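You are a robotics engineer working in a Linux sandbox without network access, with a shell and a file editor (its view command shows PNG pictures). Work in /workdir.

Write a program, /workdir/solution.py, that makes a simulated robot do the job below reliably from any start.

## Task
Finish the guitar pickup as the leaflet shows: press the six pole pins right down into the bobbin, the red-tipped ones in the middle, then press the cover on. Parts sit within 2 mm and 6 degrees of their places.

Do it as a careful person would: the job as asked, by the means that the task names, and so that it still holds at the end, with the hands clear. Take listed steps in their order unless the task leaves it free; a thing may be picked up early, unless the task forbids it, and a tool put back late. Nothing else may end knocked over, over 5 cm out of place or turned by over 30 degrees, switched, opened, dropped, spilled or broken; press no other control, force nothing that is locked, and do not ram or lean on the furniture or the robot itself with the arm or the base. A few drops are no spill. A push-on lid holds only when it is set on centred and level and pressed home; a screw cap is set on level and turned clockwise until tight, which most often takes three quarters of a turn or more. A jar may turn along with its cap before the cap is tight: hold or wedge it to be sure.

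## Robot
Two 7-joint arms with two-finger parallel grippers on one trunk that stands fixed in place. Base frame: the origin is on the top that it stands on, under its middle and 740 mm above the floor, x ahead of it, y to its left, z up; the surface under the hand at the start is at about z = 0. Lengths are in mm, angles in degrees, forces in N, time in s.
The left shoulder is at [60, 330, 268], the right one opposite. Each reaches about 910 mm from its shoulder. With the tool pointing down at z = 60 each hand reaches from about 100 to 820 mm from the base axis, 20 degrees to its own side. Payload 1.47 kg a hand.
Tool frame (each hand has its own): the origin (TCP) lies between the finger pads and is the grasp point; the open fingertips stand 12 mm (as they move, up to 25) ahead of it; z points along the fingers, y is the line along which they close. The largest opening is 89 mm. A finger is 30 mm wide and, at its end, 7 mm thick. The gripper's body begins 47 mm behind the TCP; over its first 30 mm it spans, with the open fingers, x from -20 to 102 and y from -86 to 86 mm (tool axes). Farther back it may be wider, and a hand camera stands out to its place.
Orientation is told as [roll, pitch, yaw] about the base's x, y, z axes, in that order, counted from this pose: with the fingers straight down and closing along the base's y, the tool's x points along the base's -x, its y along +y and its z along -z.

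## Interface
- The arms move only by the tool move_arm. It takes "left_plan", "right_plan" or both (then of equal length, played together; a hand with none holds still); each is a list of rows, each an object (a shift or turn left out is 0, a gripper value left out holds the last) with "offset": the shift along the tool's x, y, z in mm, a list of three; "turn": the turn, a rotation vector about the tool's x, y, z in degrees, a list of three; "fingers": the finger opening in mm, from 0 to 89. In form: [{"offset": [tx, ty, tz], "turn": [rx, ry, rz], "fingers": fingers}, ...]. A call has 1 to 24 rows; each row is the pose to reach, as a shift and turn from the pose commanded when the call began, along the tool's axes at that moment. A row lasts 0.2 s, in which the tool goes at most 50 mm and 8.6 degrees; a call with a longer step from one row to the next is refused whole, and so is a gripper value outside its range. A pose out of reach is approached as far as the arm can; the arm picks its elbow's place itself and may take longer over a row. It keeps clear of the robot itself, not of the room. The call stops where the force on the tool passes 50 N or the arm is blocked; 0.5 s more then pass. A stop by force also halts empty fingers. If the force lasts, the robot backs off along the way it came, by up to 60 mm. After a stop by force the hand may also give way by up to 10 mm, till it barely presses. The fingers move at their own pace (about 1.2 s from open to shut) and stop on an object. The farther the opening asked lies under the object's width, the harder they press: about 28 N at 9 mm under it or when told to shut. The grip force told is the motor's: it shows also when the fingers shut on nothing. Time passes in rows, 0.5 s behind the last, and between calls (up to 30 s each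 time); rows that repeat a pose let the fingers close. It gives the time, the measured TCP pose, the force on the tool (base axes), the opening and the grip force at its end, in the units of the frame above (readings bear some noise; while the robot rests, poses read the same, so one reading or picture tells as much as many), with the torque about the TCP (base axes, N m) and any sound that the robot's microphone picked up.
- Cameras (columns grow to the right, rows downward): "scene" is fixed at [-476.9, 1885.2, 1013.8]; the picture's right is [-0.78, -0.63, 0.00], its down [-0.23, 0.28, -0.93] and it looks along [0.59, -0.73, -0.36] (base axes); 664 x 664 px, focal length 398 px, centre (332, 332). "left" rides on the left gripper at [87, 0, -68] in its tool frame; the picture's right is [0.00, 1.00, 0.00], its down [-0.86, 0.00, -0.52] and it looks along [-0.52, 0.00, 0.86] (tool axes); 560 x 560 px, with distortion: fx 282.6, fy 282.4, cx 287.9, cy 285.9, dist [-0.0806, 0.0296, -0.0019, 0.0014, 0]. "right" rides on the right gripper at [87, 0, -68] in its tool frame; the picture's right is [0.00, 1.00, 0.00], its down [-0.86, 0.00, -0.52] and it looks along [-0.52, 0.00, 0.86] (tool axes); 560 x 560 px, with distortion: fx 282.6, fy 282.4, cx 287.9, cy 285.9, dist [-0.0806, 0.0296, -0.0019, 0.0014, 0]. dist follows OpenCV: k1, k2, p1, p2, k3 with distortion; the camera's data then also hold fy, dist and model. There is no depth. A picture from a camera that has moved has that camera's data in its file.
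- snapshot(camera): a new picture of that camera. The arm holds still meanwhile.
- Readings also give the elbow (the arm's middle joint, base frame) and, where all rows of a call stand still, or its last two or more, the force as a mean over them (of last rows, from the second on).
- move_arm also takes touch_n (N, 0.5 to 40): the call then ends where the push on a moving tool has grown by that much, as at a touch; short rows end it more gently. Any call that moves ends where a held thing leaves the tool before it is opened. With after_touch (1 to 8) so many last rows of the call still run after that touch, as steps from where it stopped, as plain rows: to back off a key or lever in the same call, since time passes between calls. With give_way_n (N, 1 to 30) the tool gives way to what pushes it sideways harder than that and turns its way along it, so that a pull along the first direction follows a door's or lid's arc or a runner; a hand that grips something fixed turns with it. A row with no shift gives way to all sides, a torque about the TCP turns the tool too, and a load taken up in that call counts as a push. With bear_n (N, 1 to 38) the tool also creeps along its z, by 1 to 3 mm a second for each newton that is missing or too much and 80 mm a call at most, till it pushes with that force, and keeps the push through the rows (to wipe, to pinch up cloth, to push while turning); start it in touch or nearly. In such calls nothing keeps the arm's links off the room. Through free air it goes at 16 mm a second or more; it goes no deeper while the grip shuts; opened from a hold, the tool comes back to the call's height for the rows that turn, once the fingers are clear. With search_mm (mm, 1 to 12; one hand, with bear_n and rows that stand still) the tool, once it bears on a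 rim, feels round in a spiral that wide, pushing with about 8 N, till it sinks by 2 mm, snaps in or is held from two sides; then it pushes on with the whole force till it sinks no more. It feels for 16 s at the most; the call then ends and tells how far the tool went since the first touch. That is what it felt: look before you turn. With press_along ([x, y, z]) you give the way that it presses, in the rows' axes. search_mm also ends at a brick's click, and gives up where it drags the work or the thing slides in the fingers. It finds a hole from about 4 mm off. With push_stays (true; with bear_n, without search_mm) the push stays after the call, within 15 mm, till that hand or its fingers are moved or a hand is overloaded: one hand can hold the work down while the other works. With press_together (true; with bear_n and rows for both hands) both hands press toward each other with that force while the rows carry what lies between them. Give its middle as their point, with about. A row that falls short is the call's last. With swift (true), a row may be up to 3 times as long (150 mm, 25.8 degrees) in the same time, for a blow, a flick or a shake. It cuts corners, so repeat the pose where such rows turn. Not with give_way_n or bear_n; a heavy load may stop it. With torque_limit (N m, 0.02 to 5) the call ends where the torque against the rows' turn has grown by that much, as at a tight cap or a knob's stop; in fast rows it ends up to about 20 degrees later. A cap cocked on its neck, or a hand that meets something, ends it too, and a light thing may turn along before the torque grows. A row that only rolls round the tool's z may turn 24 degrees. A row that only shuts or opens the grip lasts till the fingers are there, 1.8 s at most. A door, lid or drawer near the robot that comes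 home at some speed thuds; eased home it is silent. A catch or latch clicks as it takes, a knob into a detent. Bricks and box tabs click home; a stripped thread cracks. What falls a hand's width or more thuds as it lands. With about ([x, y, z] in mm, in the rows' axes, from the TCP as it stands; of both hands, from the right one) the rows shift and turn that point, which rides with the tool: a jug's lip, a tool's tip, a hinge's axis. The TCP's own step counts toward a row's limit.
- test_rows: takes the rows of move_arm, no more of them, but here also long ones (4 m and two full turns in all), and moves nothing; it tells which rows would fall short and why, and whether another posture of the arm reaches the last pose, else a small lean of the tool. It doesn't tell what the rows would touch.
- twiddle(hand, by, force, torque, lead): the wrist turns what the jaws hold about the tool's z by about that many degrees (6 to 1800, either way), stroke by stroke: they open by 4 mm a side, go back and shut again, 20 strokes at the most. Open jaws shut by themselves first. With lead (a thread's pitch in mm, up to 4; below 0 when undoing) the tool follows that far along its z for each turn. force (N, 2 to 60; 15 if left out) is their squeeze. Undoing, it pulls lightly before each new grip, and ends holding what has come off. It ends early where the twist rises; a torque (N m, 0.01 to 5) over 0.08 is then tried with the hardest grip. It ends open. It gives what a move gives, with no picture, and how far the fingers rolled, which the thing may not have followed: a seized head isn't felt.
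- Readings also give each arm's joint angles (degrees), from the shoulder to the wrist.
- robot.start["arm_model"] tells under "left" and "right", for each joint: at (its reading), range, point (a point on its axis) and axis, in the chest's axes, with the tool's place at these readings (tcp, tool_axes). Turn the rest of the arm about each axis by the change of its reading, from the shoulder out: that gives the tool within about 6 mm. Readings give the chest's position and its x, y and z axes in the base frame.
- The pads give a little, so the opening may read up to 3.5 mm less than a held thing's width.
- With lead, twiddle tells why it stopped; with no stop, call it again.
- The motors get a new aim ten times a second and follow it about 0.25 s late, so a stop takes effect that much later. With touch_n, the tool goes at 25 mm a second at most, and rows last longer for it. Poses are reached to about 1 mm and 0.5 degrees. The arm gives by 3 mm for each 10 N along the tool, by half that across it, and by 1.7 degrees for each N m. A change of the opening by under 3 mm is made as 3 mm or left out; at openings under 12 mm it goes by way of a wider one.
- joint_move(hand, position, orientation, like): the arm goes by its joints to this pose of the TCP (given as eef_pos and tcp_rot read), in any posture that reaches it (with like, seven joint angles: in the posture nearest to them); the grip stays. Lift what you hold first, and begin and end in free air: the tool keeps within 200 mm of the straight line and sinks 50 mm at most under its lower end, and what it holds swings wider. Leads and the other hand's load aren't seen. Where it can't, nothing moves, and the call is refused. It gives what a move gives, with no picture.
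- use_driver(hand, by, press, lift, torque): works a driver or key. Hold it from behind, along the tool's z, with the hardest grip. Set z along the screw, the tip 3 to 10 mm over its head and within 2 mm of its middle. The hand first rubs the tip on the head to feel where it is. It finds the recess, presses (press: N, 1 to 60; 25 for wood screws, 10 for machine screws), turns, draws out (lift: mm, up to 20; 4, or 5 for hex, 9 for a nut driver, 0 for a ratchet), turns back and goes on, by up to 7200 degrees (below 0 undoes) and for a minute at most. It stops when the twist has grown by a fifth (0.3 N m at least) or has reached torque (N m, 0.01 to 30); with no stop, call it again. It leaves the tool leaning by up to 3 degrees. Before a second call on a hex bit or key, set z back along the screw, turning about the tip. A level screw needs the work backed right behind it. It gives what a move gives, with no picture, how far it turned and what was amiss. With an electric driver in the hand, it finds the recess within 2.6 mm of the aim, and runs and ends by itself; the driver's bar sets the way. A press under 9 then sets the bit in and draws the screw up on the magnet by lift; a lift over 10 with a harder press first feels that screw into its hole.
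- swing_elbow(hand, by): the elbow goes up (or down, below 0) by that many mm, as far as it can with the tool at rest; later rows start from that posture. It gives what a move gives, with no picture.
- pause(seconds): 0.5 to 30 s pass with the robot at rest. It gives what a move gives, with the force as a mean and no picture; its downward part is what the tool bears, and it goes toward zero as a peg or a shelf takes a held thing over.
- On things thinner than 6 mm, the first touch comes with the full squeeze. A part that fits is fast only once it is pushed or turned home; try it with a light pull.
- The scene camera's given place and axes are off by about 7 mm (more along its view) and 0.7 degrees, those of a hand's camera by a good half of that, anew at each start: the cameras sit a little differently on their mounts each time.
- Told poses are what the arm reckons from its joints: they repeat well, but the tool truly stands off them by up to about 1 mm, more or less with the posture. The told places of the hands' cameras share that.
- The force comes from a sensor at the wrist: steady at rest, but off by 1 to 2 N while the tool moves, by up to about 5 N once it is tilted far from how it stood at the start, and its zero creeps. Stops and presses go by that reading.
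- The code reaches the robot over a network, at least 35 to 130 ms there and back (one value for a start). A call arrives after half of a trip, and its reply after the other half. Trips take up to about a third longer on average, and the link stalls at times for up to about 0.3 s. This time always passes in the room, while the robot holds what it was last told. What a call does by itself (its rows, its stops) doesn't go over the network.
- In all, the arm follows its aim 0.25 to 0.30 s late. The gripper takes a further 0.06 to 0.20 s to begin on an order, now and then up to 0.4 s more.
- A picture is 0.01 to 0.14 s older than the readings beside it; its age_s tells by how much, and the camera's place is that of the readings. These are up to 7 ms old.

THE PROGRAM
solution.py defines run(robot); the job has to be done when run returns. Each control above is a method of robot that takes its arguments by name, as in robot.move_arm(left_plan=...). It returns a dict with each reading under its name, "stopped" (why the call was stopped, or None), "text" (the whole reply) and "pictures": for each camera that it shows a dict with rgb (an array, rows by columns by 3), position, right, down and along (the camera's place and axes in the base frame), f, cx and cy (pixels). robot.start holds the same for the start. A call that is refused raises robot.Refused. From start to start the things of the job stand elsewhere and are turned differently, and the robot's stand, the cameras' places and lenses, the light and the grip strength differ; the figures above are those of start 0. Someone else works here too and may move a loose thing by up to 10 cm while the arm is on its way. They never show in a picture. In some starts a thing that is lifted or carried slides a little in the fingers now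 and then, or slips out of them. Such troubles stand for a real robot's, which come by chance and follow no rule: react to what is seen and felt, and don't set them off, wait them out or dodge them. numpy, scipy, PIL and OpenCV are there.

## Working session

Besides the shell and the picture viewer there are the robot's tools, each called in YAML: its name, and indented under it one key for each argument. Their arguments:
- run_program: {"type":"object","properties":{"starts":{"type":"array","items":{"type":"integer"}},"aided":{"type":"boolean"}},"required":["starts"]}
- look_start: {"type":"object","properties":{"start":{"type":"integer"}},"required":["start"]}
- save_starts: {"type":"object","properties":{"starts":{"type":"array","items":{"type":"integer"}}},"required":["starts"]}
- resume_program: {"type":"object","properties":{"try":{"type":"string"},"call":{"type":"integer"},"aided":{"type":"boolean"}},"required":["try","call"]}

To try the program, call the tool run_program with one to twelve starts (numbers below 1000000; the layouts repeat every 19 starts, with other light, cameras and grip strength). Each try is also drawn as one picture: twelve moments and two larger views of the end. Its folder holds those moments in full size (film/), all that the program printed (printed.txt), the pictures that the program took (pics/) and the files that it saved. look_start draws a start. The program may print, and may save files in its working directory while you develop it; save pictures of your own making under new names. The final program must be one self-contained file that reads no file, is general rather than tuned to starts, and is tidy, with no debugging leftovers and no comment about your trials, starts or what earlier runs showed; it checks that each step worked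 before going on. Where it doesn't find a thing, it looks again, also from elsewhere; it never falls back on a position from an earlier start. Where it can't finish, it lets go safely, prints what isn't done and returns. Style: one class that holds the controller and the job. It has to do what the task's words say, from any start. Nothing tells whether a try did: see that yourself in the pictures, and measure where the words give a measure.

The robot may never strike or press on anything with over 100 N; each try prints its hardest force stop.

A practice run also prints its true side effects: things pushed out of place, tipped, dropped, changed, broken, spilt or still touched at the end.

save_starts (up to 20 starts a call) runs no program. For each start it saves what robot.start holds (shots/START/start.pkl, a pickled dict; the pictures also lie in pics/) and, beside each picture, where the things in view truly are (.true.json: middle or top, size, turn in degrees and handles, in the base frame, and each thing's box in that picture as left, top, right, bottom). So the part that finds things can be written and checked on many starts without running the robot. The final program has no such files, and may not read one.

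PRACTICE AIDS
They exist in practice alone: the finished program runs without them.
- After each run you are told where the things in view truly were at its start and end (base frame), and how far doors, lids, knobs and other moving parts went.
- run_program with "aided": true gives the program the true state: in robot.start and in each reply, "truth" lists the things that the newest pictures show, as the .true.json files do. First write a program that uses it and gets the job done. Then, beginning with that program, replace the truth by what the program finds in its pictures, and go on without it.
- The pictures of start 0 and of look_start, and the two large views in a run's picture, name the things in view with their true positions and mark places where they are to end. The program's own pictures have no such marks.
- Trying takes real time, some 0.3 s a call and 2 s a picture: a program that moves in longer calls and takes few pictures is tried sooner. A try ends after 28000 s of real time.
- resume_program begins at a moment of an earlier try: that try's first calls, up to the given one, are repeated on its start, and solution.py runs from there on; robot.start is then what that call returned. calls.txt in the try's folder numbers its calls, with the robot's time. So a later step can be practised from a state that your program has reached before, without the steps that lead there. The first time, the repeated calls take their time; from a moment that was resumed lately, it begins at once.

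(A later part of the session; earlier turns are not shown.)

View /workdir/pics/t1.png

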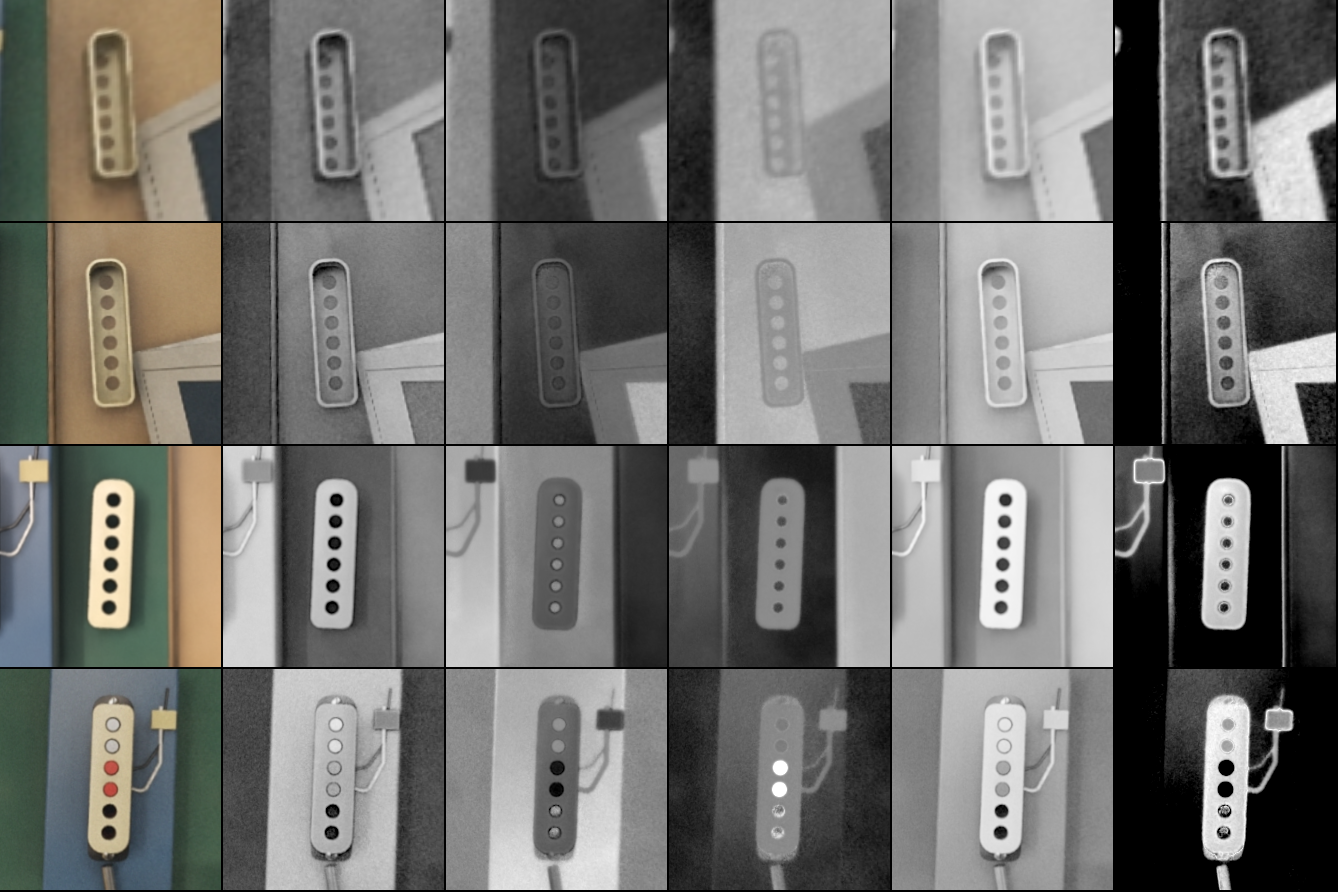

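```bash
cd /workdir; ls; wc -l src/*.py; cat dev/build.sh; cat src/a_head.py src/b_geo.py
```

```text
__pycache__
dev
mont.py
pics
runs
shots
solution.py
src
start0
tab.py
   64 src/a_head.py
   35 src/b_geo.py
  107 src/c_see.py
  232 src/d_find.py
  224 src/e_arm.py
  195 src/f_look.py
  135 src/g_grasp.py
  304 src/h_job.py
   74 src/z_debug.py
 1370 total
#!/bin/sh
cd /workdir/src; if [ "$1" = final ]; then cat [a-y]_*.py > ../solution.py; else cat [a-z]_*.py > ../solution.py; fi; python3 -m py_compile ../solution.py; wc -l ../solution.py
"""Finish a guitar pickup: press six pole pins into the bobbin, then press the cover on.

Lengths are in mm, angles in degrees and forces in N, all in the robot's base frame.
A step that doesn't work raises RuntimeError; the job then looks at the scene anew.
"""
from contextlib import suppress
from itertools import chain, product
from types import SimpleNamespace as Thing

import cv2
import numpy as np
from scipy.optimize import least_squares
from scipy.spatial.transform import Rotation

UP = np.array([0.0, 0.0, 1.0])
DOWN = np.diag([-1.0, 1.0, -1.0])           # tool axes with the fingers straight down
FEET = {"left": (60, 330), "right": (60, -330), "mast": (0, 0)}
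FINGER_ROW = 310                            # the fingers hide the picture from this row on
SAFE = 110.0                                # height of the fingertips on the way between places
LEAN = 68.0                                 # tilt of the hand that takes a lying pin by its end
LEAN_YAW = 80.0                             # where it leans to: left, over the bare table
PARK = {"left": ([300, 540, 300], 60), "right": ([300, -540, 300], -60)}
TIP = 24.3                                  # fingertips ahead of the TCP, jaws nearly shut

BOARD = np.array([380.0, 170.0, 10.0])      # length, width and height of the parts
BLOCK = np.array([130.0, 70.0, 22.0])
BOBBIN = np.array([84.0, 22.0, 15.0])
HOLDER = np.array([70.0, 64.0, 8.0])
COVER = np.array([72.0, 20.0, 14.0])
COVER_HOME = 48.5                           # height of its top when it is pressed on
LEAFLET_WIDTH, LEAFLET_LEAN = 420.0, 59.0
PIN_WIDTH = 6.0
PIN_LENGTH = {"plain": 17.0, "red": 19.0}
BEVELS = (0.88, 0.33)                       # of a pin's lower and upper end
HOLDER_DEPTH = 5.0                          # of the holes that the pins stand in
HOLES = 10.4 * (np.arange(6) - 2.5)         # along the bobbin and the cover
ORDER = [(2, "red"), (3, "red"), (1, "plain"), (4, "plain"), (0, "plain"), (5, "plain")]
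GREEN = np.array([-0.27, -0.06])            # tints (red over green, blue over both) in white light
STEEL = np.array([0.03, -0.06])


class PickupJob:
    """Controller of both arms and the job itself."""

    def __init__(self, robot):
        self.robot, self.now = robot, robot.start
        self.model = robot.start["arm_model"]
        self.chest = np.array(robot.start["chest position"])
        self.mounts = {hand: np.zeros(6) for hand in PARK}
        self.first_views = {hand: (self.develop(hand, robot.start["pictures"][hand]), *self.pose(hand))
                            for hand in PARK}
        self.casts = {hand: np.zeros(2, np.float32) for hand in PARK}
        self.calibrated, self.parked = set(), set()
        self.board = self.holder = self.block = self.cover = self.leaflet = None
        self.shapes = {}
        self.loose = []                         # pins seen lying or standing about
        self.tried = []                         # places where a pin couldn't be had
        self.shoved = np.zeros(3)               # how far the block has been slid
        self.held = self.last_place = None      # the part in hand; where it was last put
        self.aim = np.zeros(3)                  # how far from where they are seen the holes are felt
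        self.filled, self.covered = [False] * len(HOLES), False
        self.to_do, self.cover_home = list(ORDER), False
        self.setbacks, self.chance = 0, np.random.default_rng(0)

    # ------------------------------------------------------------------ geometry

    @staticmethod
    def turn(vector):
        return cv2.Rodrigues(np.radians(np.asarray(vector, float)))[0]

    @staticmethod
    def angles(rot):
        return Rotation.from_matrix(rot).as_rotvec(degrees=True)

    @staticmethod
    def heading(vector):
        return np.degrees(np.arctan2(vector[1], vector[0]))

    @staticmethod
    def apart(one, other):
        """The level distance between places."""
        return np.linalg.norm(np.subtract(one[..., :2], other[..., :2]), axis=-1)

    def attitude(self, yaw, tilt=0.0):
        """Tool axes; a positive tilt raises the camera's side of the hand."""
        return self.turn(UP * yaw) @ DOWN @ self.turn([0, tilt, 0])

    def box(self, place, top, yaw, size, padding=0.0, **more):
        """An upright box, given by the middle of its top face."""
        return Thing(top=np.array([place[0], place[1], top]), yaw=yaw, axes=self.turn(UP * yaw),
                     size=np.array(size, float), padding=padding, **more)

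    @staticmethod
    def outside(box, points, flat=False):
        """Distance of points from a box (flat: from its outline), below zero inside it."""
        beyond = np.abs((points - box.top) @ box.axes + UP * box.size[2] / 2) - box.size / 2
        beyond = beyond[..., :2] if flat else beyond
        return np.linalg.norm(np.maximum(beyond, 0), axis=-1) + np.minimum(beyond.max(-1), 0) - box.padding
```

```bash
cd /workdir; cat src/c_see.py src/d_find.py
```

```text
    # ------------------------------------------------------------------ pictures

    def develop(self, hand, picture):
        """A picture as log brightness and two tints, with its camera's data."""
        red, green, blue = np.log(picture["rgb"].astype(np.float32) + 4).transpose(2, 0, 1)
        left, _, right = np.linalg.svd(np.array([picture[k] for k in ("right", "down", "along")]).T)
        return Thing(hand=hand, position=np.array(picture["position"]), axes=left @ right,
                     image=np.dstack([(red + green + blue) / 3, red - green, blue - (red + green) / 2]),
                     focal=np.array([picture["f"], picture["fy"]]), dist=picture["dist"],
                     centre=np.array([picture["cx"], picture["cy"]]))

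    def camera(self, view):
        """Place and axes of a view's camera, corrected for how it sits on its mount."""
        mount = self.mounts[view.hand]
        return view.position + view.axes @ mount[:3], view.axes @ self.turn(mount[3:])

    def eye(self, hand):
        """Where a hand's camera sits, in the tool frame."""
        view, position, rot = self.first_views[hand]
        return (self.camera(view)[0] - position) @ rot

    def project(self, view, points):
        position, axes = self.camera(view)
        ray = (points - position) @ axes
        x, y = np.moveaxis(np.clip(ray[..., :2] / np.maximum(ray[..., 2:], 1), -1.5, 1.5), -1, 0)
        k1, k2, p1, p2 = view.dist[:4]
        r2 = x * x + y * y
        gain = 1 + k1 * r2 + k2 * r2 * r2 + 2 * p1 * y + 2 * p2 * x
        return np.stack([x * gain + p2 * r2, y * gain + p1 * r2], -1) * view.focal + view.centre

    def sample(self, view, points):
        """Brightness, redness, blueness and visibility at a 2-D array of points in space."""
        pixels = self.project(view, points).astype(np.float32)
        values = cv2.remap(view.image, pixels, None, cv2.INTER_LINEAR, borderMode=cv2.BORDER_REPLICATE)
        seen = ((pixels > 1) & (pixels < [view.image.shape[1] - 2, FINGER_ROW])).all(-1)
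        cast = self.casts[view.hand]
        return Thing(light=values[..., 0], red=values[..., 1] - cast[0], blue=values[..., 2] - cast[1],
                     seen=seen, points=points)

    def plan(self, view, centre, axes, size, step):
        """The picture redrawn to scale on the plane through centre along the first two axes."""
        u, v = np.meshgrid(*(np.arange(-round(s / 2 / step), round(s / 2 / step) + 1) * step for s in size))
        return self.sample(view, centre + u[..., None] * axes[:, 0] + v[..., None] * axes[:, 1])

    @staticmethod
    def morph(mask, operation, pixels):
        disc = cv2.getStructuringElement(cv2.MORPH_ELLIPSE, (pixels, pixels))
        return cv2.morphologyEx(mask.astype(np.uint8), operation, disc).astype(bool)

    @staticmethod
    def patches(mask, least):
        """The connected parts of a mask with at least so many pixels, the largest first."""
        _, labels, stats, _ = cv2.connectedComponentsWithStats(mask.astype(np.uint8), connectivity=4)
        areas = stats[1:, cv2.CC_STAT_AREA]
        return [labels == i + 1 for i in np.argsort(-areas) if areas[i] >= least]

    def enclose(self, points, height):
        """The smallest box round some level points, with its first axis along the longer side."""
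        place, (length, width), yaw = cv2.minAreaRect(points[:, :2].astype(np.float32))
        if length < width:
            length, width, yaw = width, length, yaw + 90
        return self.box(place, points[0, 2], yaw, [length, width, height])

    def fit_edges(self, view, box, tint, inset=0.25):
        """Move a box until its top edges lie where tint(sample) falls most steeply; None if they don't."""
        for reach in (7.0, 2.5):
            half = box.size[:2] / 2 - inset
            spots, normals = [], []
            for axis, sign in product((0, 1), (-1, 1)):
                normal, side = sign * np.eye(3)[axis], np.eye(3)[1 - axis]
                for along in np.linspace(-0.8, 0.8, 14) * half[1 - axis]:
                    spots.append(box.axes @ (normal * half[axis] + side * along))
                    normals.append(box.axes @ normal)
            spots, normals = np.array(spots), np.array(normals)
            steps = np.arange(-reach - 3, reach + 3.1, 0.25)
            strip = self.sample(view, box.top + spots[:, None] + normals[:, None] * steps[:, None])
            fall = -np.gradient(cv2.GaussianBlur(tint(strip), (13, 1), 2), axis=1)
            peak = np.where(np.abs(steps) <= reach, fall, -np.inf).argmax(1)
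            weight = np.maximum(fall, 0) * (np.abs(steps - steps[peak, None]) <= 2)
            good = strip.seen.all(1) & (weight.sum(1) > 0.06)
            if good.reshape(4, -1).sum(1).min() < 4:
                return None
            found = (weight @ steps)[good] / weight[good].sum(1)
            model = np.c_[normals[:, :2], np.radians(np.cross(spots, normals)[:, 2]), (spots * normals).sum(1) / 50][good]
            fit = least_squares(lambda x: model @ x - found, np.zeros(4), loss="cauchy", f_scale=reach / 8)
            box = self.box(box.top[:2] + fit.x[:2], box.top[2], box.yaw + fit.x[2], box.size)
        box.scale = 1 + fit.x[3] / 50
        return box if np.median(np.abs(fit.fun)) < 0.8 else None

    def find_holes(self, view, top, axes, reach):
        """The best row of six dark holes near top on a plane: its score and the holes' places."""
        step = 0.25
        sheet = self.plan(view, top, axes, (64 + 2 * reach, 12 + 2 * reach), step)
        light = np.exp(sheet.light)
        u, v = np.meshgrid(np.arange(-124, 125) * step, np.arange(-20, 21) * step)
        row = np.clip(np.hypot(np.abs(u[..., None] - HOLES).min(-1), v) - 2.8, 0, 1).astype(np.float32)
        _, score, _, corner = cv2.minMaxLoc(cv2.matchTemplate(light, row, cv2.TM_CCOEFF_NORMED))
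        single = cv2.matchTemplate(light, row[:, :41], cv2.TM_CCOEFF_NORMED)
        holes = []
        for along in HOLES:
            left, above = (max(0, round(c) - 8) for c in (corner[0] + (along - HOLES[0]) / step, corner[1]))
            window = single[above:above + 17, left:left + 17]
            weight = np.maximum(window - window.max() + 0.05, 0)
            places = sheet.points[above + 20:, left + 20:][:window.shape[0], :window.shape[1]]
            holes.append(np.tensordot(weight, places, 2) / weight.sum())
        return score * sheet.seen.all(), np.array(holes)

    # ------------------------------------------------------------------ finding things

    @staticmethod
    def steeliness(sheet):
        """A tint that is the same on the green mat and on wood, but higher on steel and red."""
        return 0.56 * sheet.red + 0.83 * sheet.blue

    def creaminess(self, sheet):
        return sheet.light + 3 * self.steeliness(sheet)

    @staticmethod
    def stand_out(values, allowed, blur, pixels):
        """How far each allowed pixel rises over surroundings that are so many pixels wide and high."""
        values = cv2.GaussianBlur(values, (0, 0), blur)
        oval = cv2.getStructuringElement(cv2.MORPH_ELLIPSE, pixels)
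        floor = cv2.dilate(cv2.erode(np.where(allowed, values, np.float32(9)), oval), oval)
        return np.where(allowed, values - floor, 0)

    def table_plan(self, view, height, step):
        """What a view shows of the level plane at that height."""
        position, _ = self.camera(view)
        span = min(2.0 * (position[2] - height), 800)
        return self.plan(view, np.array([*position[:2], height]), np.eye(3), (span, span), step)

    def in_sight(self, view, sheet):
        """Where a plan shows the table or what lies on it, not the robot's feet or the leaflet."""
        free = sheet.seen.copy()
        for foot in FEET.values():
            free &= np.linalg.norm(sheet.points[..., :2] - foot, axis=-1) > 110
        if self.leaflet:
            eye, ends = ((p - self.leaflet.top) @ self.leaflet.axes for p in (self.camera(view)[0], sheet.points))
            share = (eye[2] - 8) / np.maximum(eye[2] - ends[..., 2], 1e-6)
            free &= (share > 1) | (np.abs(eye[0] + (ends[..., 0] - eye[0]) * share) > self.leaflet.size[0] / 2)
        return free

    def find_board(self, view):
        sheet = self.table_plan(view, BOARD[2], 1.0)
        green = self.morph(sheet.seen & (sheet.red < -0.13) & (sheet.blue < 0.07), cv2.MORPH_OPEN, 9)
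        parts = self.patches(green, 1500)
        if not parts:
            return None
        green = np.any(parts, axis=0)
        self.casts[view.hand] += 0.7 * (np.median([sheet.red[green], sheet.blue[green]], axis=1) - GREEN)
        rough = self.enclose(sheet.points[green], BOARD[2])
        if np.abs(rough.size - BOARD).max() > 25:
            return None
        rough = self.box(rough.top, BOARD[2], rough.yaw % 180, BOARD)
        return self.fit_edges(view, rough, lambda strip: -strip.red, inset=2.0)

    def find_block(self, view):
        """The blue block under the bobbin, to a few mm."""
        sheet = self.table_plan(view, BOARD[2] + BLOCK[2], 1.0)
        blue = cv2.GaussianBlur(self.steeliness(sheet), (0, 0), 1.2) > -0.1
        blue &= (sheet.red < 0.08) & self.in_sight(view, sheet)
        parts = self.patches(self.morph(blue, cv2.MORPH_OPEN, 15), 3000)
        found = [self.enclose(sheet.points[part], BLOCK[2]) for part in parts]
        found = [box for box in found if (np.abs(box.size - BLOCK - [6, 6, 0]) < 16).all()]
        if not found:
            return None
        best = min(found, key=lambda box: self.outside(self.board, box.top, flat=True))
        return self.box(best.top, best.top[2], best.yaw, BLOCK)

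    def find_leaflet(self, view):
        """The leaflet as a slab that leans back from its foot, with its third axis out of its face."""
        sheet = self.table_plan(view, 0.0, 2.0)
        beyond = sheet.seen & (self.outside(self.board, sheet.points) > 4) & (sheet.points[..., 0] > self.board.top[0])
        beyond &= ~self.covered_by(view, sheet, self.block, 5)
        pale = np.where(beyond, np.clip(self.steeliness(sheet), -0.25, -0.1), 0).astype(np.float32)
        pale -= beyond * pale[beyond].mean()
        best = (100.0, None)
        for yaw in range(-130, -49, 2):
            axes = self.turn(UP * yaw) @ self.turn([LEAFLET_LEAN, 0, 0])
            rim = np.zeros((281, 281), np.float32)
            for grow, value in ((14, -1), (0, 1), (-14, 0)):
                corners = np.array([(-1, 0), (1, 0), (1.08, 1), (-1.08, 1)]) * [LEAFLET_WIDTH / 2 + grow, 50]
                corners = (corners - [[0, grow], [0, grow], [0, 0], [0, 0]]) @ self.turn(UP * yaw)[:2, :2].T
                cv2.fillConvexPoly(rim, (corners / 2 + 140).round().astype(np.int32), value)
            _, score, _, (column, row) = cv2.minMaxLoc(cv2.filter2D(pale, -1, rim, borderType=cv2.BORDER_CONSTANT))
            if score > best[0]:
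                best = (score, Thing(top=sheet.points[row, column] + 160 * axes[:, 1], axes=axes, padding=0.0, score=score,
                                     size=np.array([LEAFLET_WIDTH + 28, 340, 150])))
        return best[1]

    def find_cover(self, view):
        """The outline of the cream cover, to a few mm."""
        sheet = self.table_plan(view, BOARD[2] + COVER[2] / 2, 1.0)
        rise = self.stand_out(self.creaminess(sheet), self.in_sight(view, sheet), 0.8, (33, 33))
        off_colour = cv2.GaussianBlur(np.hypot(sheet.red - 0.04, 0.6 * (sheet.blue + 0.17)), (0, 0), 1)
        for level in (0.6, 0.45, 0.35, 0.25):
            cream = self.morph((rise > level) & (off_colour < 0.125), cv2.MORPH_OPEN, 3)
            for part in self.patches(cream, 450):
                box = self.enclose(sheet.points[part], COVER[2])
                if 65 < box.size[0] < 90 and 10 < box.size[1] < 36:
                    return box
        return None

    def lift_to(self, view, points, height):
        """Slide points along their lines of sight to another height."""
        eye = self.camera(view)[0]
        return eye + (points - eye) * (eye[2] - height) / (eye[2] - points[..., 2:])

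    def covered_by(self, view, sheet, box, margin):
        """Where a plan shows a box, grown by a margin."""
        corners = box.top + (np.array(list(product((-0.5, 0.5), (-0.5, 0.5), (-1, 0))))
                             * (box.size + [2 * margin, 2 * margin, 0])) @ box.axes.T
        origin, step = sheet.points[0, 0], sheet.points[0, 1, 0] - sheet.points[0, 0, 0]
        pixels = (self.lift_to(view, corners, origin[2]) - origin)[:, :2] / step
        hull = cv2.convexHull(pixels.round().astype(np.int32))
        return cv2.fillConvexPoly(np.zeros(sheet.seen.shape, np.uint8), hull, 1) > 0

    def find_pins(self, view):
        """All loose pins that a view shows, as boxes with their kind and how they lie."""
        step, block = 0.5, self.block
        sheet = self.table_plan(view, BOARD[2] + PIN_WIDTH / 2, step)

        def shows(box, margin):
            return self.covered_by(view, sheet, box, margin)

        free = self.in_sight(view, sheet) & ~shows(self.box(block.top, block.top[2] + 3, block.yaw, [84, 22, 3]), 1.0)
        for box in filter(None, (self.box(block.top, block.top[2] + 19, block.yaw, [68, 16, 19]), self.cover)):
            free &= ~shows(box, 1.5)
        cool = (shows(self.board, -4.0) & ~shows(self.holder, 3.0)) | shows(block, -1.0)
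        tape = self.morph(self.morph(sheet.blue < -0.4, cv2.MORPH_OPEN, 9), cv2.MORPH_DILATE, 7)
        grounds = [(self.steeliness(sheet), free & ~shows(block, 1.0), 5, 2.8),
                   (sheet.red - np.maximum(sheet.blue, 0) / 2, free & cool & ~tape, 9, 4.6)]
        pins = []
        for tint, allowed, pixels, least_width in grounds:
            rise = self.stand_out(tint, allowed, 0.7 / step, (25, 25))
            for part in self.patches(self.morph(rise > 0.075, cv2.MORPH_OPEN, 5), 50):
                core = self.morph(part, cv2.MORPH_DILATE, 5) & (rise > 0.55 * np.percentile(rise[part], 70))
                core = self.morph(core, cv2.MORPH_OPEN, pixels) if pixels > 5 else core
                for patch in self.patches(core, 1)[:1 + (pixels > 5)]:
                    pin = self.read_pin(view, sheet, patch, least_width)
                    if pin and (pixels == 5 or all(self.apart(pin.top, other.top) > 8 for other in pins)):
                        pins.append(pin)
        return pins

    def read_pin(self, view, sheet, part, least_width):
        """The pin that a patch of a plan shows, or None where it isn't one."""
        points, tints = sheet.points[part], np.c_[sheet.red[part], sheet.blue[part]]
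        capped = tints @ [1, 0.45] > 0.19
        kind = "red" if capped.sum() > 14 else "plain"
        middle = points.mean(0)
        along, across = np.linalg.svd(points - middle, full_matrices=False)[2][:2]
        ends = np.percentile((points - middle) @ along, [1, 99])
        length, width = np.ptp(ends) + 0.5, np.std((points - middle) @ across) * 12 ** 0.5
        if not least_width < width < 9 or length > 27:
            return None
        if length < 12:
            shade = np.median(sheet.light[self.morph(part, cv2.MORPH_DILATE, 25)]) - np.median(sheet.light[part])
            empty_hole = kind == "plain" and shade > 0.27
            return None if empty_hole else self.standing_pin(view, middle, kind)
        if capped.all() or np.abs(np.median(tints[~capped], axis=0) - STEEL).max() > 0.19:
            return None
        if kind == "red" and (points[capped].mean(0) - middle) @ along < 0:
            along, ends = -along, -ends
        middle = self.come_to_rest(view, middle + along * ends.mean(), PIN_WIDTH / 2)
        return self.box(middle, middle[2] + PIN_WIDTH / 2, self.heading(along),
                        [PIN_LENGTH[kind], PIN_WIDTH, PIN_WIDTH], kind=kind, standing=False, pointed=kind == "red")

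    def standing_pin(self, view, spot, kind):
        """The pin whose top a round spot is: in the holder, or on its end under the camera."""
        top = self.lift_to(view, spot, self.holder.top[2] - HOLDER_DEPTH + PIN_LENGTH[kind])
        if not self.in_holder(top):
            top = self.come_to_rest(view, spot, PIN_LENGTH[kind])
            reach = 30 if self.floor(top) else 100
            if self.apart(self.camera(view)[0], top) > reach or self.floor(top) > self.holder.top[2]:
                return None
        return self.box(top, top[2], self.holder.yaw, [PIN_WIDTH, PIN_WIDTH, PIN_LENGTH[kind]],
                        kind=kind, standing=True)

    def bluntness(self, view, end, outward):
        """Above zero if a close view shows a pin's blunt upper end, below if its tapered lower end."""
        step, arc = 0.1, np.radians(np.linspace(-60, 60, 25))
        sheet = self.plan(view, end + UP * 2, np.c_[np.cross(UP, outward), UP], (14, 15), step)
        edges = np.abs(np.gradient(cv2.GaussianBlur(np.exp(sheet.light / 2), (0, 0), 2, sigmaY=1), axis=0))

        def strength(radius, rise):
            kernel = np.zeros((45, 61), np.float32)
            rows, columns = (np.array([rise + radius * np.cos(arc), 3 + radius * np.sin(arc)]) / step).round()
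            kernel[rows.astype(int), columns.astype(int)] = 1
            return cv2.matchTemplate(edges, kernel, cv2.TM_CCORR)

        tapered, blunt = (np.minimum(strength(3 - bevel, 0), strength(3, 1.1 * bevel)).max() for bevel in BEVELS)
        return np.log(blunt / tapered)

    def hole_light(self, view, index):
        """How much brighter than the bobbin one of its holes is."""
        sheet = self.plan(view, self.hole(index) + UP * 2, self.block.axes, (6, 14), 0.5)
        light = np.exp(sheet.light + np.maximum(sheet.red, 0) / 2)
        return np.log(light[10:19, 2:11].mean() / np.median(np.r_[light[:3], light[-3:]]))

    def stray_on_bobbin(self, view):
        """Whether something bright lies on the black bobbin beside its holes."""
        sheet = self.plan(view, self.bobbin().top + UP * 4, self.block.axes, (64, 16), 0.5)
        bare = np.all([self.apart(sheet.points, self.hole(index)) > 4.4 for index, _ in ORDER], axis=0)
        return bool(self.patches(self.stand_out(sheet.light, bare, 1.0, (41, 3)) > 0.25, 50))

    def cover_is_on(self, view):
        """Whether the cream cover hides the black bobbin all along both sides of its holes."""
        sheet = self.plan(view, self.bobbin().top + UP * 4, self.block.axes, (56, 60), 1.0)
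        cream = sheet.light > np.median(sheet.light[np.r_[:8, -8:0]])
        return min(cream[rows].any(0).mean() for rows in (slice(23, 27), slice(34, 38))) > 0.9

    def come_to_rest(self, view, point, height):
        """The lowest place on a line of sight that lies so high over what is under it."""
        for level in [0.0] + [box.top[2] for box in self.stands()]:
            place = self.lift_to(view, point, level + height)
            if self.floor(place) <= level:
                return place
        return place

    def holder_holes(self):
        return self.holder.top + np.array(list(product((-24, 0, 24), (-16, 16), [0]))) @ self.holder.axes.T

    def in_holder(self, place):
        return self.apart(self.holder_holes(), place).min() < 4

    def bobbin(self):
        return self.box(self.block.top, self.block.top[2] + BOBBIN[2], self.block.yaw, BOBBIN)

    def hole(self, index):
        return self.bobbin().top + HOLES[index] * self.block.axes[:, 0]

    def stands(self):
        """The things that others may rest on."""
        return [self.board, self.holder, self.block, self.bobbin()]

    def floor(self, place):
        """The height of what a thing at this place rests on."""
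        return max((box.top[2] for box in self.stands() if self.outside(box, place, flat=True) < 1), default=0.0)
```

```bash
cd /workdir; cat src/e_arm.py src/f_look.py
```

```text
    # ------------------------------------------------------------------ the arms' reach and room

    def linkage(self, hand, joints):
        """Tool place, tool axes, joint axes and joint places for these joint angles."""
        model = self.model[hand]
        rot, shift, axes, points = np.eye(3), self.chest, [], []
        for axis, point, by in zip(np.array(model["axis"]), np.array(model["point"]), joints - model["at"]):
            axes.append(rot @ axis)
            points.append(rot @ point + shift)
            step = self.turn(axis * by)
            shift, rot = shift + rot @ (point - step @ point), rot @ step
        return rot @ model["tcp"] + shift, rot @ np.array(model["tool_axes"]).T, np.array(axes), np.array(points)

    def strain(self, hand, joints):
        """How awkward a posture is, the slope of that, and its least room to a joint limit."""
        low, high = np.array(self.model[hand]["range"]).T
        excess = np.maximum(0, joints - high + 22) - np.maximum(0, low + 22 - joints)
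        weight = np.array([0, 0, 1 / 60, 0, 1 / 200, 0, 0]) ** 2
        return (excess @ excess / 64 + weight @ joints ** 2, excess / 64 + weight * joints,
                min((joints - low).min(), (high - joints).min()))

    def solve(self, hand, position, rot, joints):
        """Inverse kinematics that spends the spare joint on keeping off the limits."""
        for count in range(50):
            reached, axes_now, axes, points = self.linkage(hand, joints)
            miss = np.r_[(position - reached) / 300, np.radians(self.angles(rot @ axes_now.T))]
            jacobian = np.vstack([np.cross(axes, reached - points).T / 300, axes.T])
            step = np.degrees(jacobian.T @ np.linalg.solve(jacobian @ jacobian.T + 1e-4 * np.eye(6), miss))
            if count < 40:
                spare = np.linalg.svd(jacobian)[2][-1]
                near, far = (self.strain(hand, q)[1] @ spare for q in (joints, joints + spare))
                step -= 0.7 * spare * np.clip(near / max(far - near, 3e-4), -8, 8)
            joints = joints + step * min(1, 20 / max(np.abs(step).max(), 1e-9))
            if np.abs(step).max() < 0.1:
                break
        strain, _, room = self.strain(hand, joints)
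        return strain if room > 4 and np.linalg.norm(miss) < 0.004 else np.inf, joints

    def posture(self, hand, position, rot):
        """The strain (infinite if out of reach) and joint angles of an easy posture for a pose."""
        side = 1 if hand == "left" else -1
        bearing = -side * self.heading(position - 247 * rot[:, 2] - self.chest - self.model[hand]["point"][0])
        roll = (bearing + side * (self.heading(rot[:, 1]) - 90)) % 360 - 180
        best = (np.inf, None)
        for swing in (0, -50, 50):
            start = np.array([bearing - swing, 0, swing, 130, 0, 50, roll])
            best = min(best, self.solve(hand, position, rot, start), key=lambda found: found[0])
            if best[0] < 2:
                break
        return best

    def trouble(self, hand, position, rot):
        """The strain of coming down to a pose from above."""
        return max(self.posture(hand, place, rot)[0] for place in (position, self.raised(position, rot)))

    @staticmethod
    def fingertip(opening):
        """How far the fingertips stand ahead of the TCP; they swing back as the jaws open."""
        return TIP - 63 + np.sqrt(63 ** 2 - max(opening / 2 - 7.5, 0) ** 2)

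    def hand_shape(self, opening):
        """Points on the surface of the hand, in the tool frame."""
        key = round(opening)
        if key not in self.shapes:
            tip, pad = self.fingertip(key), key / 2
            fingers = [((-15, pad, tip - 32), (15, pad + 7.2, tip), 3),
                       ((-8.5, pad + 7.2, tip - 32), (8.5, pad + 13.5, tip - 7.5), 4),
                       ((-15, pad, -47), (15, pad + 28, tip - 32), 10)]
            body = [((-20, 0, -77), (102, 86, -47), 20), ((-35, 0, -110), (115, 45, -77), 25),
                    ((-55, 0, -290), (50, 50, -90), 25)]
            half = []
            for low, high, step in fingers + body:
                grid = np.array(list(product(*(np.linspace(a, b, int((b - a) / step) + 2) for a, b in zip(low, high)))))
                half.append(grid[((grid == low) | (grid == high)).any(1)])
            self.shapes[key] = np.vstack([np.vstack(half), np.vstack(half) * [1, -1, 1]])
        return self.shapes[key]

    def room(self, position, rot, opening, boxes):
        """The least distance between the hand and some boxes."""
        points = position + self.hand_shape(opening) @ rot.T
        return min((self.outside(box, points).min() for box in boxes if box), default=np.inf)

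    def hindrances(self):
        """The tall things that the hands keep away from: the leaflet and the robot's own columns."""
        return [self.leaflet, *(self.box(foot, 350, 0, [0, 0, 350], padding=56) for foot in FEET.values())]

    def obstacles(self, floor):
        """All that rises over a floor; beside the holder, every hole of it counts as taken."""
        rack = [self.box(hole, hole[2] - HOLDER_DEPTH + PIN_LENGTH["red"], self.holder.yaw, [6.5, 6.5, 14])
                for hole in self.holder_holes() if floor < hole[2] - 1]
        boxes = [*self.stands(), *rack, *self.loose, self.cover, *self.hindrances()]
        return [box for box in boxes if box and box.top[2] > floor + 1]

    # ------------------------------------------------------------------ moving

    def pose(self, hand):
        rot = Rotation.from_euler("xyz", self.now[hand + "_tcp_rot"], degrees=True).as_matrix()
        return np.array(self.now[hand + "_eef_pos"]), rot @ DOWN

    def opening(self, hand):
        return self.now[hand + "_opening"]

    def check_hold(self):
        if self.held and abs(self.opening(self.held.hand) - self.held.width) > 3:
            name, self.held = self.held.name, None
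            raise RuntimeError(f"the {name} left the fingers")

    def send(self, hand, rows, **options):
        """Run some rows; whether they were stopped early."""
        self.now = self.robot.move_arm(**{hand + "_plan": rows}, **options)
        if self.held and "held thing left" in (self.now["stopped"] or ""):
            self.now = self.robot.pause(seconds=0.6)
        self.check_hold()
        return bool(self.now["stopped"])

    def go(self, hand, position, rot=None, step=35.0, **options):
        """Move the tool along a straight line; whether it was stopped on the way."""
        while True:
            here, axes = self.pose(hand)
            shift = (position - here) @ axes
            twist = np.zeros(3) if rot is None else self.angles(axes.T @ rot)
            count = int(max(np.linalg.norm(shift) / step, np.linalg.norm(twist) / 7)) + 1
            rows = [{"offset": (shift * (i + 1) / count).tolist(), "turn": (twist * (i + 1) / count).tolist()}
                    for i in range(min(count, 23))]
            stopped = self.send(hand, rows + rows[-1:], **options)
            if stopped or count <= 23:
                return stopped
            if np.linalg.norm(self.pose(hand)[0] - here) < step and np.linalg.norm(twist) < 7:
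                raise RuntimeError("the arm doesn't get there")

    def grip(self, hand, opening):
        if abs(self.opening(hand) - opening) > 1.2:
            self.send(hand, [{"fingers": float(opening)}])

    def bear(self, hand, force, rows, **options):
        """Push straight down with a force, giving way to the sides."""
        down = (-UP @ self.pose(hand)[1]).tolist()
        self.send(hand, [{}] * rows, bear_n=force, press_along=down, **(options or {"give_way_n": 1}))

    def lowest(self, position, rot):
        return (position + self.hand_shape(14) @ rot.T)[:, 2].min()

    def raised(self, position, rot, height=SAFE):
        return position + UP * max(0.0, height - self.lowest(position, rot))

    def lift(self, hand):
        here, rot = self.pose(hand)
        if self.lowest(here, rot) < SAFE - 5:
            self.go(hand, self.raised(here, rot), step=20)

    def swing(self, hand, position, rot, joints):
        orientation = Rotation.from_matrix(rot @ DOWN).as_euler("xyz", degrees=True).tolist()
        for _ in range(2):
            self.now = self.robot.joint_move(hand=hand, position=position.tolist(), orientation=orientation,
                                             like=joints.tolist())
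            self.check_hold()
            if np.linalg.norm(self.pose(hand)[0] - position) < 6:
                return
            if "held thing left" not in (self.now["stopped"] or ""):
                break
        raise RuntimeError("the arm was stopped on its way")

    def way_is_free(self, hand, start, end):
        """Whether the hand stays high, near the straight line and off the leaflet between two postures."""
        shares = np.linspace(0, 1, 10 + int(np.abs(end - start).max() / 8))
        poses = [self.linkage(hand, start + (end - start) * share)[:2] for share in shares]
        first, last = poses[0][0], poses[-1][0]
        line, least = np.linspace(first, last, 30), min(80, self.lowest(*poses[-1]) - 2)
        return all(self.lowest(place, rot) > least and place[2] > min(first[2], last[2]) - 45
                   and np.linalg.norm(line - place, axis=1).min() < 180
                   and self.room(place, rot, 30, [self.leaflet]) > 8 for place, rot in poses[1:-1])

    def routes(self, hand, position, rot):
        """Lists of poses that lead to a pose: straight, then over stops ever higher and nearer the arm's foot."""
        yield [(position, rot)]
        foot = np.array(FEET[hand])
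        for reach, height in ((460, 190), (370, 300), (310, 380)):
            stops = []
            for place, axes in (self.pose(hand), (position, rot)):
                out = place[:2] - foot
                stops.append((np.r_[foot + out * min(1, reach / np.linalg.norm(out)), max(place[2], height)],
                              self.attitude(self.heading(axes[:, 1]) - 90)))
            for chosen in (stops[:1], stops[1:], stops):
                yield [*chosen, (position, rot)]

    def cross(self, hand, position, rot):
        """Go by the joints to a pose in free air, along the first route that is free; whether there was one."""
        self.lift(hand)
        for route in self.routes(hand, position, rot):
            strains, postures = zip(*(self.posture(hand, *pose) for pose in route))
            legs = zip((np.array(self.now[hand + "_joint angles"]), *postures), postures)
            if max(strains) < np.inf and all(self.way_is_free(hand, *leg) for leg in legs):
                with suppress(self.robot.Refused):
                    for pose, joints in zip(route, postures):
                        self.swing(hand, *pose, joints)
                    return True
        return False

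    def reach(self, hand, position, rot):
        """Park the other arm and go to a pose in free air; whether there was a way."""
        for other in set(PARK) - self.parked - {hand}:
            if not self.cross(other, np.array(PARK[other][0], float), self.attitude(PARK[other][1])):
                raise RuntimeError(f"the {other} arm can't be parked")
            self.parked.add(other)
        self.parked.discard(hand)
        return self.cross(hand, position, rot)

    def come_above(self, hand, position, rot):
        if not self.reach(hand, self.raised(position, rot), rot):
            raise RuntimeError("the arm finds no way to where it is needed")

    def descend(self, hand, position, rot, gap):
        """Come down to a pose that is gap under where the hand stops, feeling for surprises."""
        hover = position + UP * gap
        self.go(hand, self.raised(hover, rot, 78), rot)
        if self.go(hand, hover, rot, step=5, touch_n=6):
            raise RuntimeError("something is in the way of the hand")

    def feel(self, hand, position, force=2.0):
        """Creep to a place; how far over it the hand touched something (None if it didn't)."""
        if self.go(hand, position, step=1.2, touch_n=force):
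            return self.pose(hand)[0][2] - position[2]
        return None

    # ------------------------------------------------------------------ looking

    def look(self, hand, place, height, yaws=(), tilt=8.0):
        """A picture with the camera at a height over a place; None if the hand can't get there."""
        side = 1 if hand == "left" else -1
        for yaw in [*yaws, *(side * np.array([0, 30, 60, -30, 90, 180, 135, -60, -90]))]:
            rot = self.attitude(yaw, tilt)
            position = np.array([place[0], place[1], height]) - rot @ self.eye(hand)
            if self.room(position, rot, 30, [self.leaflet]) > 15 and self.posture(hand, position, rot)[0] < 5:
                if self.reach(hand, position, rot):
                    return self.picture(hand)
        return None

    def picture(self, hand):
        return self.develop(hand, self.robot.snapshot(camera=hand)["pictures"][hand])

    def peering_pose(self, end, outward):
        """The pose in which the left camera looks at the end of a lying pin from a few cm."""
        rot = self.attitude(self.heading(-outward), -35)
        position = end + (0.9 * outward + UP) * 32 - rot @ self.eye("left")
        under = (position + self.hand_shape(89) @ rot.T)[:, 2].min() - end[2] + PIN_WIDTH / 2
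        return position + (0.9 * outward + UP) * max(0.0, 7 - under), rot

    def tell_ends(self, pin):
        """Look at both ends of a lying plain pin, if there is room, and point its box to the upper one."""
        ways = (pin.axes[:, 0], -pin.axes[:, 0])
        ends = [pin.top - UP * PIN_WIDTH / 2 + way * pin.size[0] / 2 for way in ways]
        poses = [self.peering_pose(end, way) for end, way in zip(ends, ways)]
        boxes = self.obstacles(pin.top[2] - PIN_WIDTH)
        if any(self.room(*pose, 89, boxes) < 5 or self.trouble("left", *pose) > 8 for pose in poses):
            return pin
        scores = []
        for (position, rot), end, way in zip(poses, ends, ways):
            self.come_above("left", position, rot)
            self.grip("left", 89)
            self.descend("left", position, rot, 0)
            scores.append(self.bluntness(self.picture("left"), end, way))
        if abs(scores[0] - scores[1]) < 0.4:
            return pin
        return self.box(pin.top, pin.top[2], pin.yaw + 180 * np.argmax(scores), pin.size,
                        kind=pin.kind, standing=False, pointed=True)

    def overviews(self):
        """Pictures of the whole table, from one place after another."""
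        for place in ((240, -90), (240, -260), (260, 90), (330, -100), (170, -60)):
            view = self.look("left", place, 380)
            if view:
                yield view

    def survey(self):
        """Find the board, the block, the leaflet and the cover."""
        for view in self.overviews():
            board = self.find_board(view)
            self.board = board or self.board
            block = board and self.find_block(view)
            if block:
                break
        else:
            raise RuntimeError("the board and the bobbin are not to be seen")
        self.keep_block(block)
        ahead = self.look("left", (200, self.board.top[1]), 380, tilt=-14)
        self.leaflet = self.find_leaflet(ahead or view) or self.leaflet
        self.calibrate("left")
        self.board = self.find_board(view) or self.board
        ends = [self.box(self.board.top + sign * self.board.axes @ [130, 10, 0], BOARD[2] + HOLDER[2],
                         self.board.yaw, HOLDER) for sign in (1, -1)]
        self.holder = max(ends, key=lambda end: np.median(self.plan(view, end.top, end.axes, (50, 50), 2).red))
        self.note_cover(view)
        self.loose = []
        if self.setbacks and self.to_do:
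            self.note_pins(self.look("left", (340, 380), 270, [LEAN_YAW]))

    def note_pins(self, view):
        """The pins in a view; they replace those remembered at their places and right under the camera."""
        if not view:
            return []
        pins = self.find_pins(view)
        self.loose = pins + [old for old in self.loose if self.apart(old.top, self.camera(view)[0]) > 50
                             and all(self.apart(old.top, pin.top) > 12 for pin in pins)]
        return pins

    def note_cover(self, view):
        cover = self.find_cover(view)
        self.cover = cover and self.box(cover.top, BOARD[2] + COVER[1], cover.yaw, [*cover.size[:2], 30])

    def keep_block(self, block):
        """Take a new pose of the block, keeping its ends named as they were."""
        old = self.block.yaw if self.block else 0.0
        self.block = self.box(block.top, block.top[2], old + (block.yaw - old + 90) % 180 - 90, BLOCK)

    def calibrate(self, hand):
        """Find how a hand's camera sits on its mount, from views of the block all round."""
        if hand in self.calibrated:
            return
        shots = [(0, 220, 8), (45, 310, 3), (90, 260, 6), (180, 230, 12), (225, 290, 8), (270, 260, 11)]
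        views = [self.look(hand, self.block.top, height, [yaw, yaw + 30, yaw - 30], tilt) for yaw, height, tilt in shots]
        corners = np.array(list(product((-0.5, 0.5), (-0.5, 0.5), [0]))) * BLOCK
        guess = np.r_[np.zeros(6), self.block.top[:2], self.block.yaw]

        def misfit(x):
            self.mounts[hand] = x[:6]
            points = np.array([*x[6:8], self.block.top[2]]) + corners @ self.turn(UP * x[8]).T
            errors = [(self.project(view, points) - pixels).ravel() / 0.4 for view, pixels in seen]
            return np.concatenate([*errors, x[:3] / 3.5, x[3:6] / 0.35])

        self.mounts[hand] = np.zeros(6)
        for _ in range(2):
            seen = []
            for view in filter(None, views):
                block = self.find_block(view)
                block = block and self.fit_edges(view, block, self.steeliness)
                if block:
                    self.keep_block(block)
                    seen.append((view, self.project(view, block.top + block.scale * corners @ self.block.axes.T)))
            fit = least_squares(misfit, guess)
            self.mounts[hand] = fit.x[:6]
        if len(seen) < 4 or np.sqrt(np.mean(fit.fun ** 2)) > 1.8:
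            self.mounts[hand] = np.zeros(6)
            raise RuntimeError("the views of the block don't agree")
        self.calibrated.add(hand)

    def measure_block(self, yaws=()):
        """Measure the block from straight above; the picture that it was measured in."""
        for _ in range(4):
            view = self.look("left", self.block.top, 232, yaws)
            block = view and self.find_block(view)
            if not block:
                block = next(filter(None, map(self.find_block, self.overviews())), None)
            elif np.linalg.norm((block.top - self.camera(view)[0])[:2]) < 20:
                block = self.fit_edges(view, block, self.steeliness)
                if block:
                    self.keep_block(block)
                    self.covered = self.cover_is_on(view)
                    self.filled = [self.hole_light(view, index) > -0.15 for index in range(len(HOLES))]
                    return view
            if block:
                self.keep_block(block)
        raise RuntimeError("the block can't be measured")

    def tries_at(self, place):
        return sum(self.apart(place, other) < 5 for other in self.tried)

    def hand_for(self, place):
        """The left hand if it reaches a place with ease, else the better one; the other one after a failure."""
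        point = np.array([place[0], place[1], 30])
        strains = {hand: min(self.posture(hand, point, self.attitude(yaw))[0] for yaw in (60, 240)) for hand in PARK}
        hand, other = sorted(PARK, key=lambda one: -1 if one == "left" and strains[one] < 3 else strains[one])
        if self.tries_at(place) % 2 and place[1] < 230 and strains[other] < 8:
            hand = other
        self.calibrate(hand)
        return hand

    def free_spots(self):
        """Places on the bare table, left of the board, to lay parts down and take them anew; the best first."""
        poses = [(UP * 30, self.attitude(LEAN_YAW, tilt)) for tilt in (0, LEAN)]

        def crowding(spot):
            room = min(self.room(spot + above, rot, 89, [self.leaflet]) for above, rot in poses)
            arm = np.linspace(spot, spot - 250 * poses[1][1][:, 2], 12)
            litter = sum(max(0, 70 - self.apart(pin.top, spot)) + max(0, 70 - self.apart(pin.top, arm).min())
                         for pin in self.loose)
            return max(0, 125 - self.outside(self.board, spot)) + max(0, 20 - room) + litter
        spots = [np.array([x, y, 0.0]) for y in (340, 380, 420, 290, 240) for x in (345, 320)]
        return sorted((spot for spot in spots if self.outside(self.board, spot) > 35), key=crowding)

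    def sightings(self, kind):
        """Rough places of pins of that kind, from one look after another."""
        places = [(self.holder.top, 270), (self.free_spots()[0], 270), (self.block.top, 232),
                  *((pin.top, 270) for pin in self.loose if pin.kind == kind),
                  *((self.board.top + [x, y, 0], 300) for y in (120, -80, -260, 300, 480) for x in (70, -70))]
        if self.last_place is not None:
            yield self.last_place
            places.insert(0, (self.last_place, 270))
        for place, height in places:
            view = self.look("left", place, height)
            if view and self.apart(place, self.holder.top) < 60:
                self.holder = self.fit_edges(view, self.holder, lambda strip: strip.red) or self.holder
            pins = [pin for pin in self.note_pins(view) if pin.kind == kind]
            yield from (pin.top for pin in sorted(pins, key=lambda pin: not pin.standing))

    def locate_pin(self, kind):
        """A pin of that kind seen from close by, and the hand for it; the hard ones are left till last."""
        for top in self.sightings(kind):
            if self.tries_at(top) > 1:
                continue
            hand = self.hand_for(top)
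            pins = self.note_pins(self.look(hand, top, top[2] + 170, [LEAN_YAW] if top[1] > 230 else []))
            pin = min(pins, key=lambda one: np.linalg.norm(one.top - top), default=None)
            if pin and pin.kind == kind and self.apart(pin.top, top) < 25:
                self.last_place, self.loose = pin.top, [other for other in self.loose if other is not pin]
                self.tried.append(pin.top)
                return pin, hand
        self.tried = []
        raise RuntimeError(f"no {kind} pin is to be had")
```

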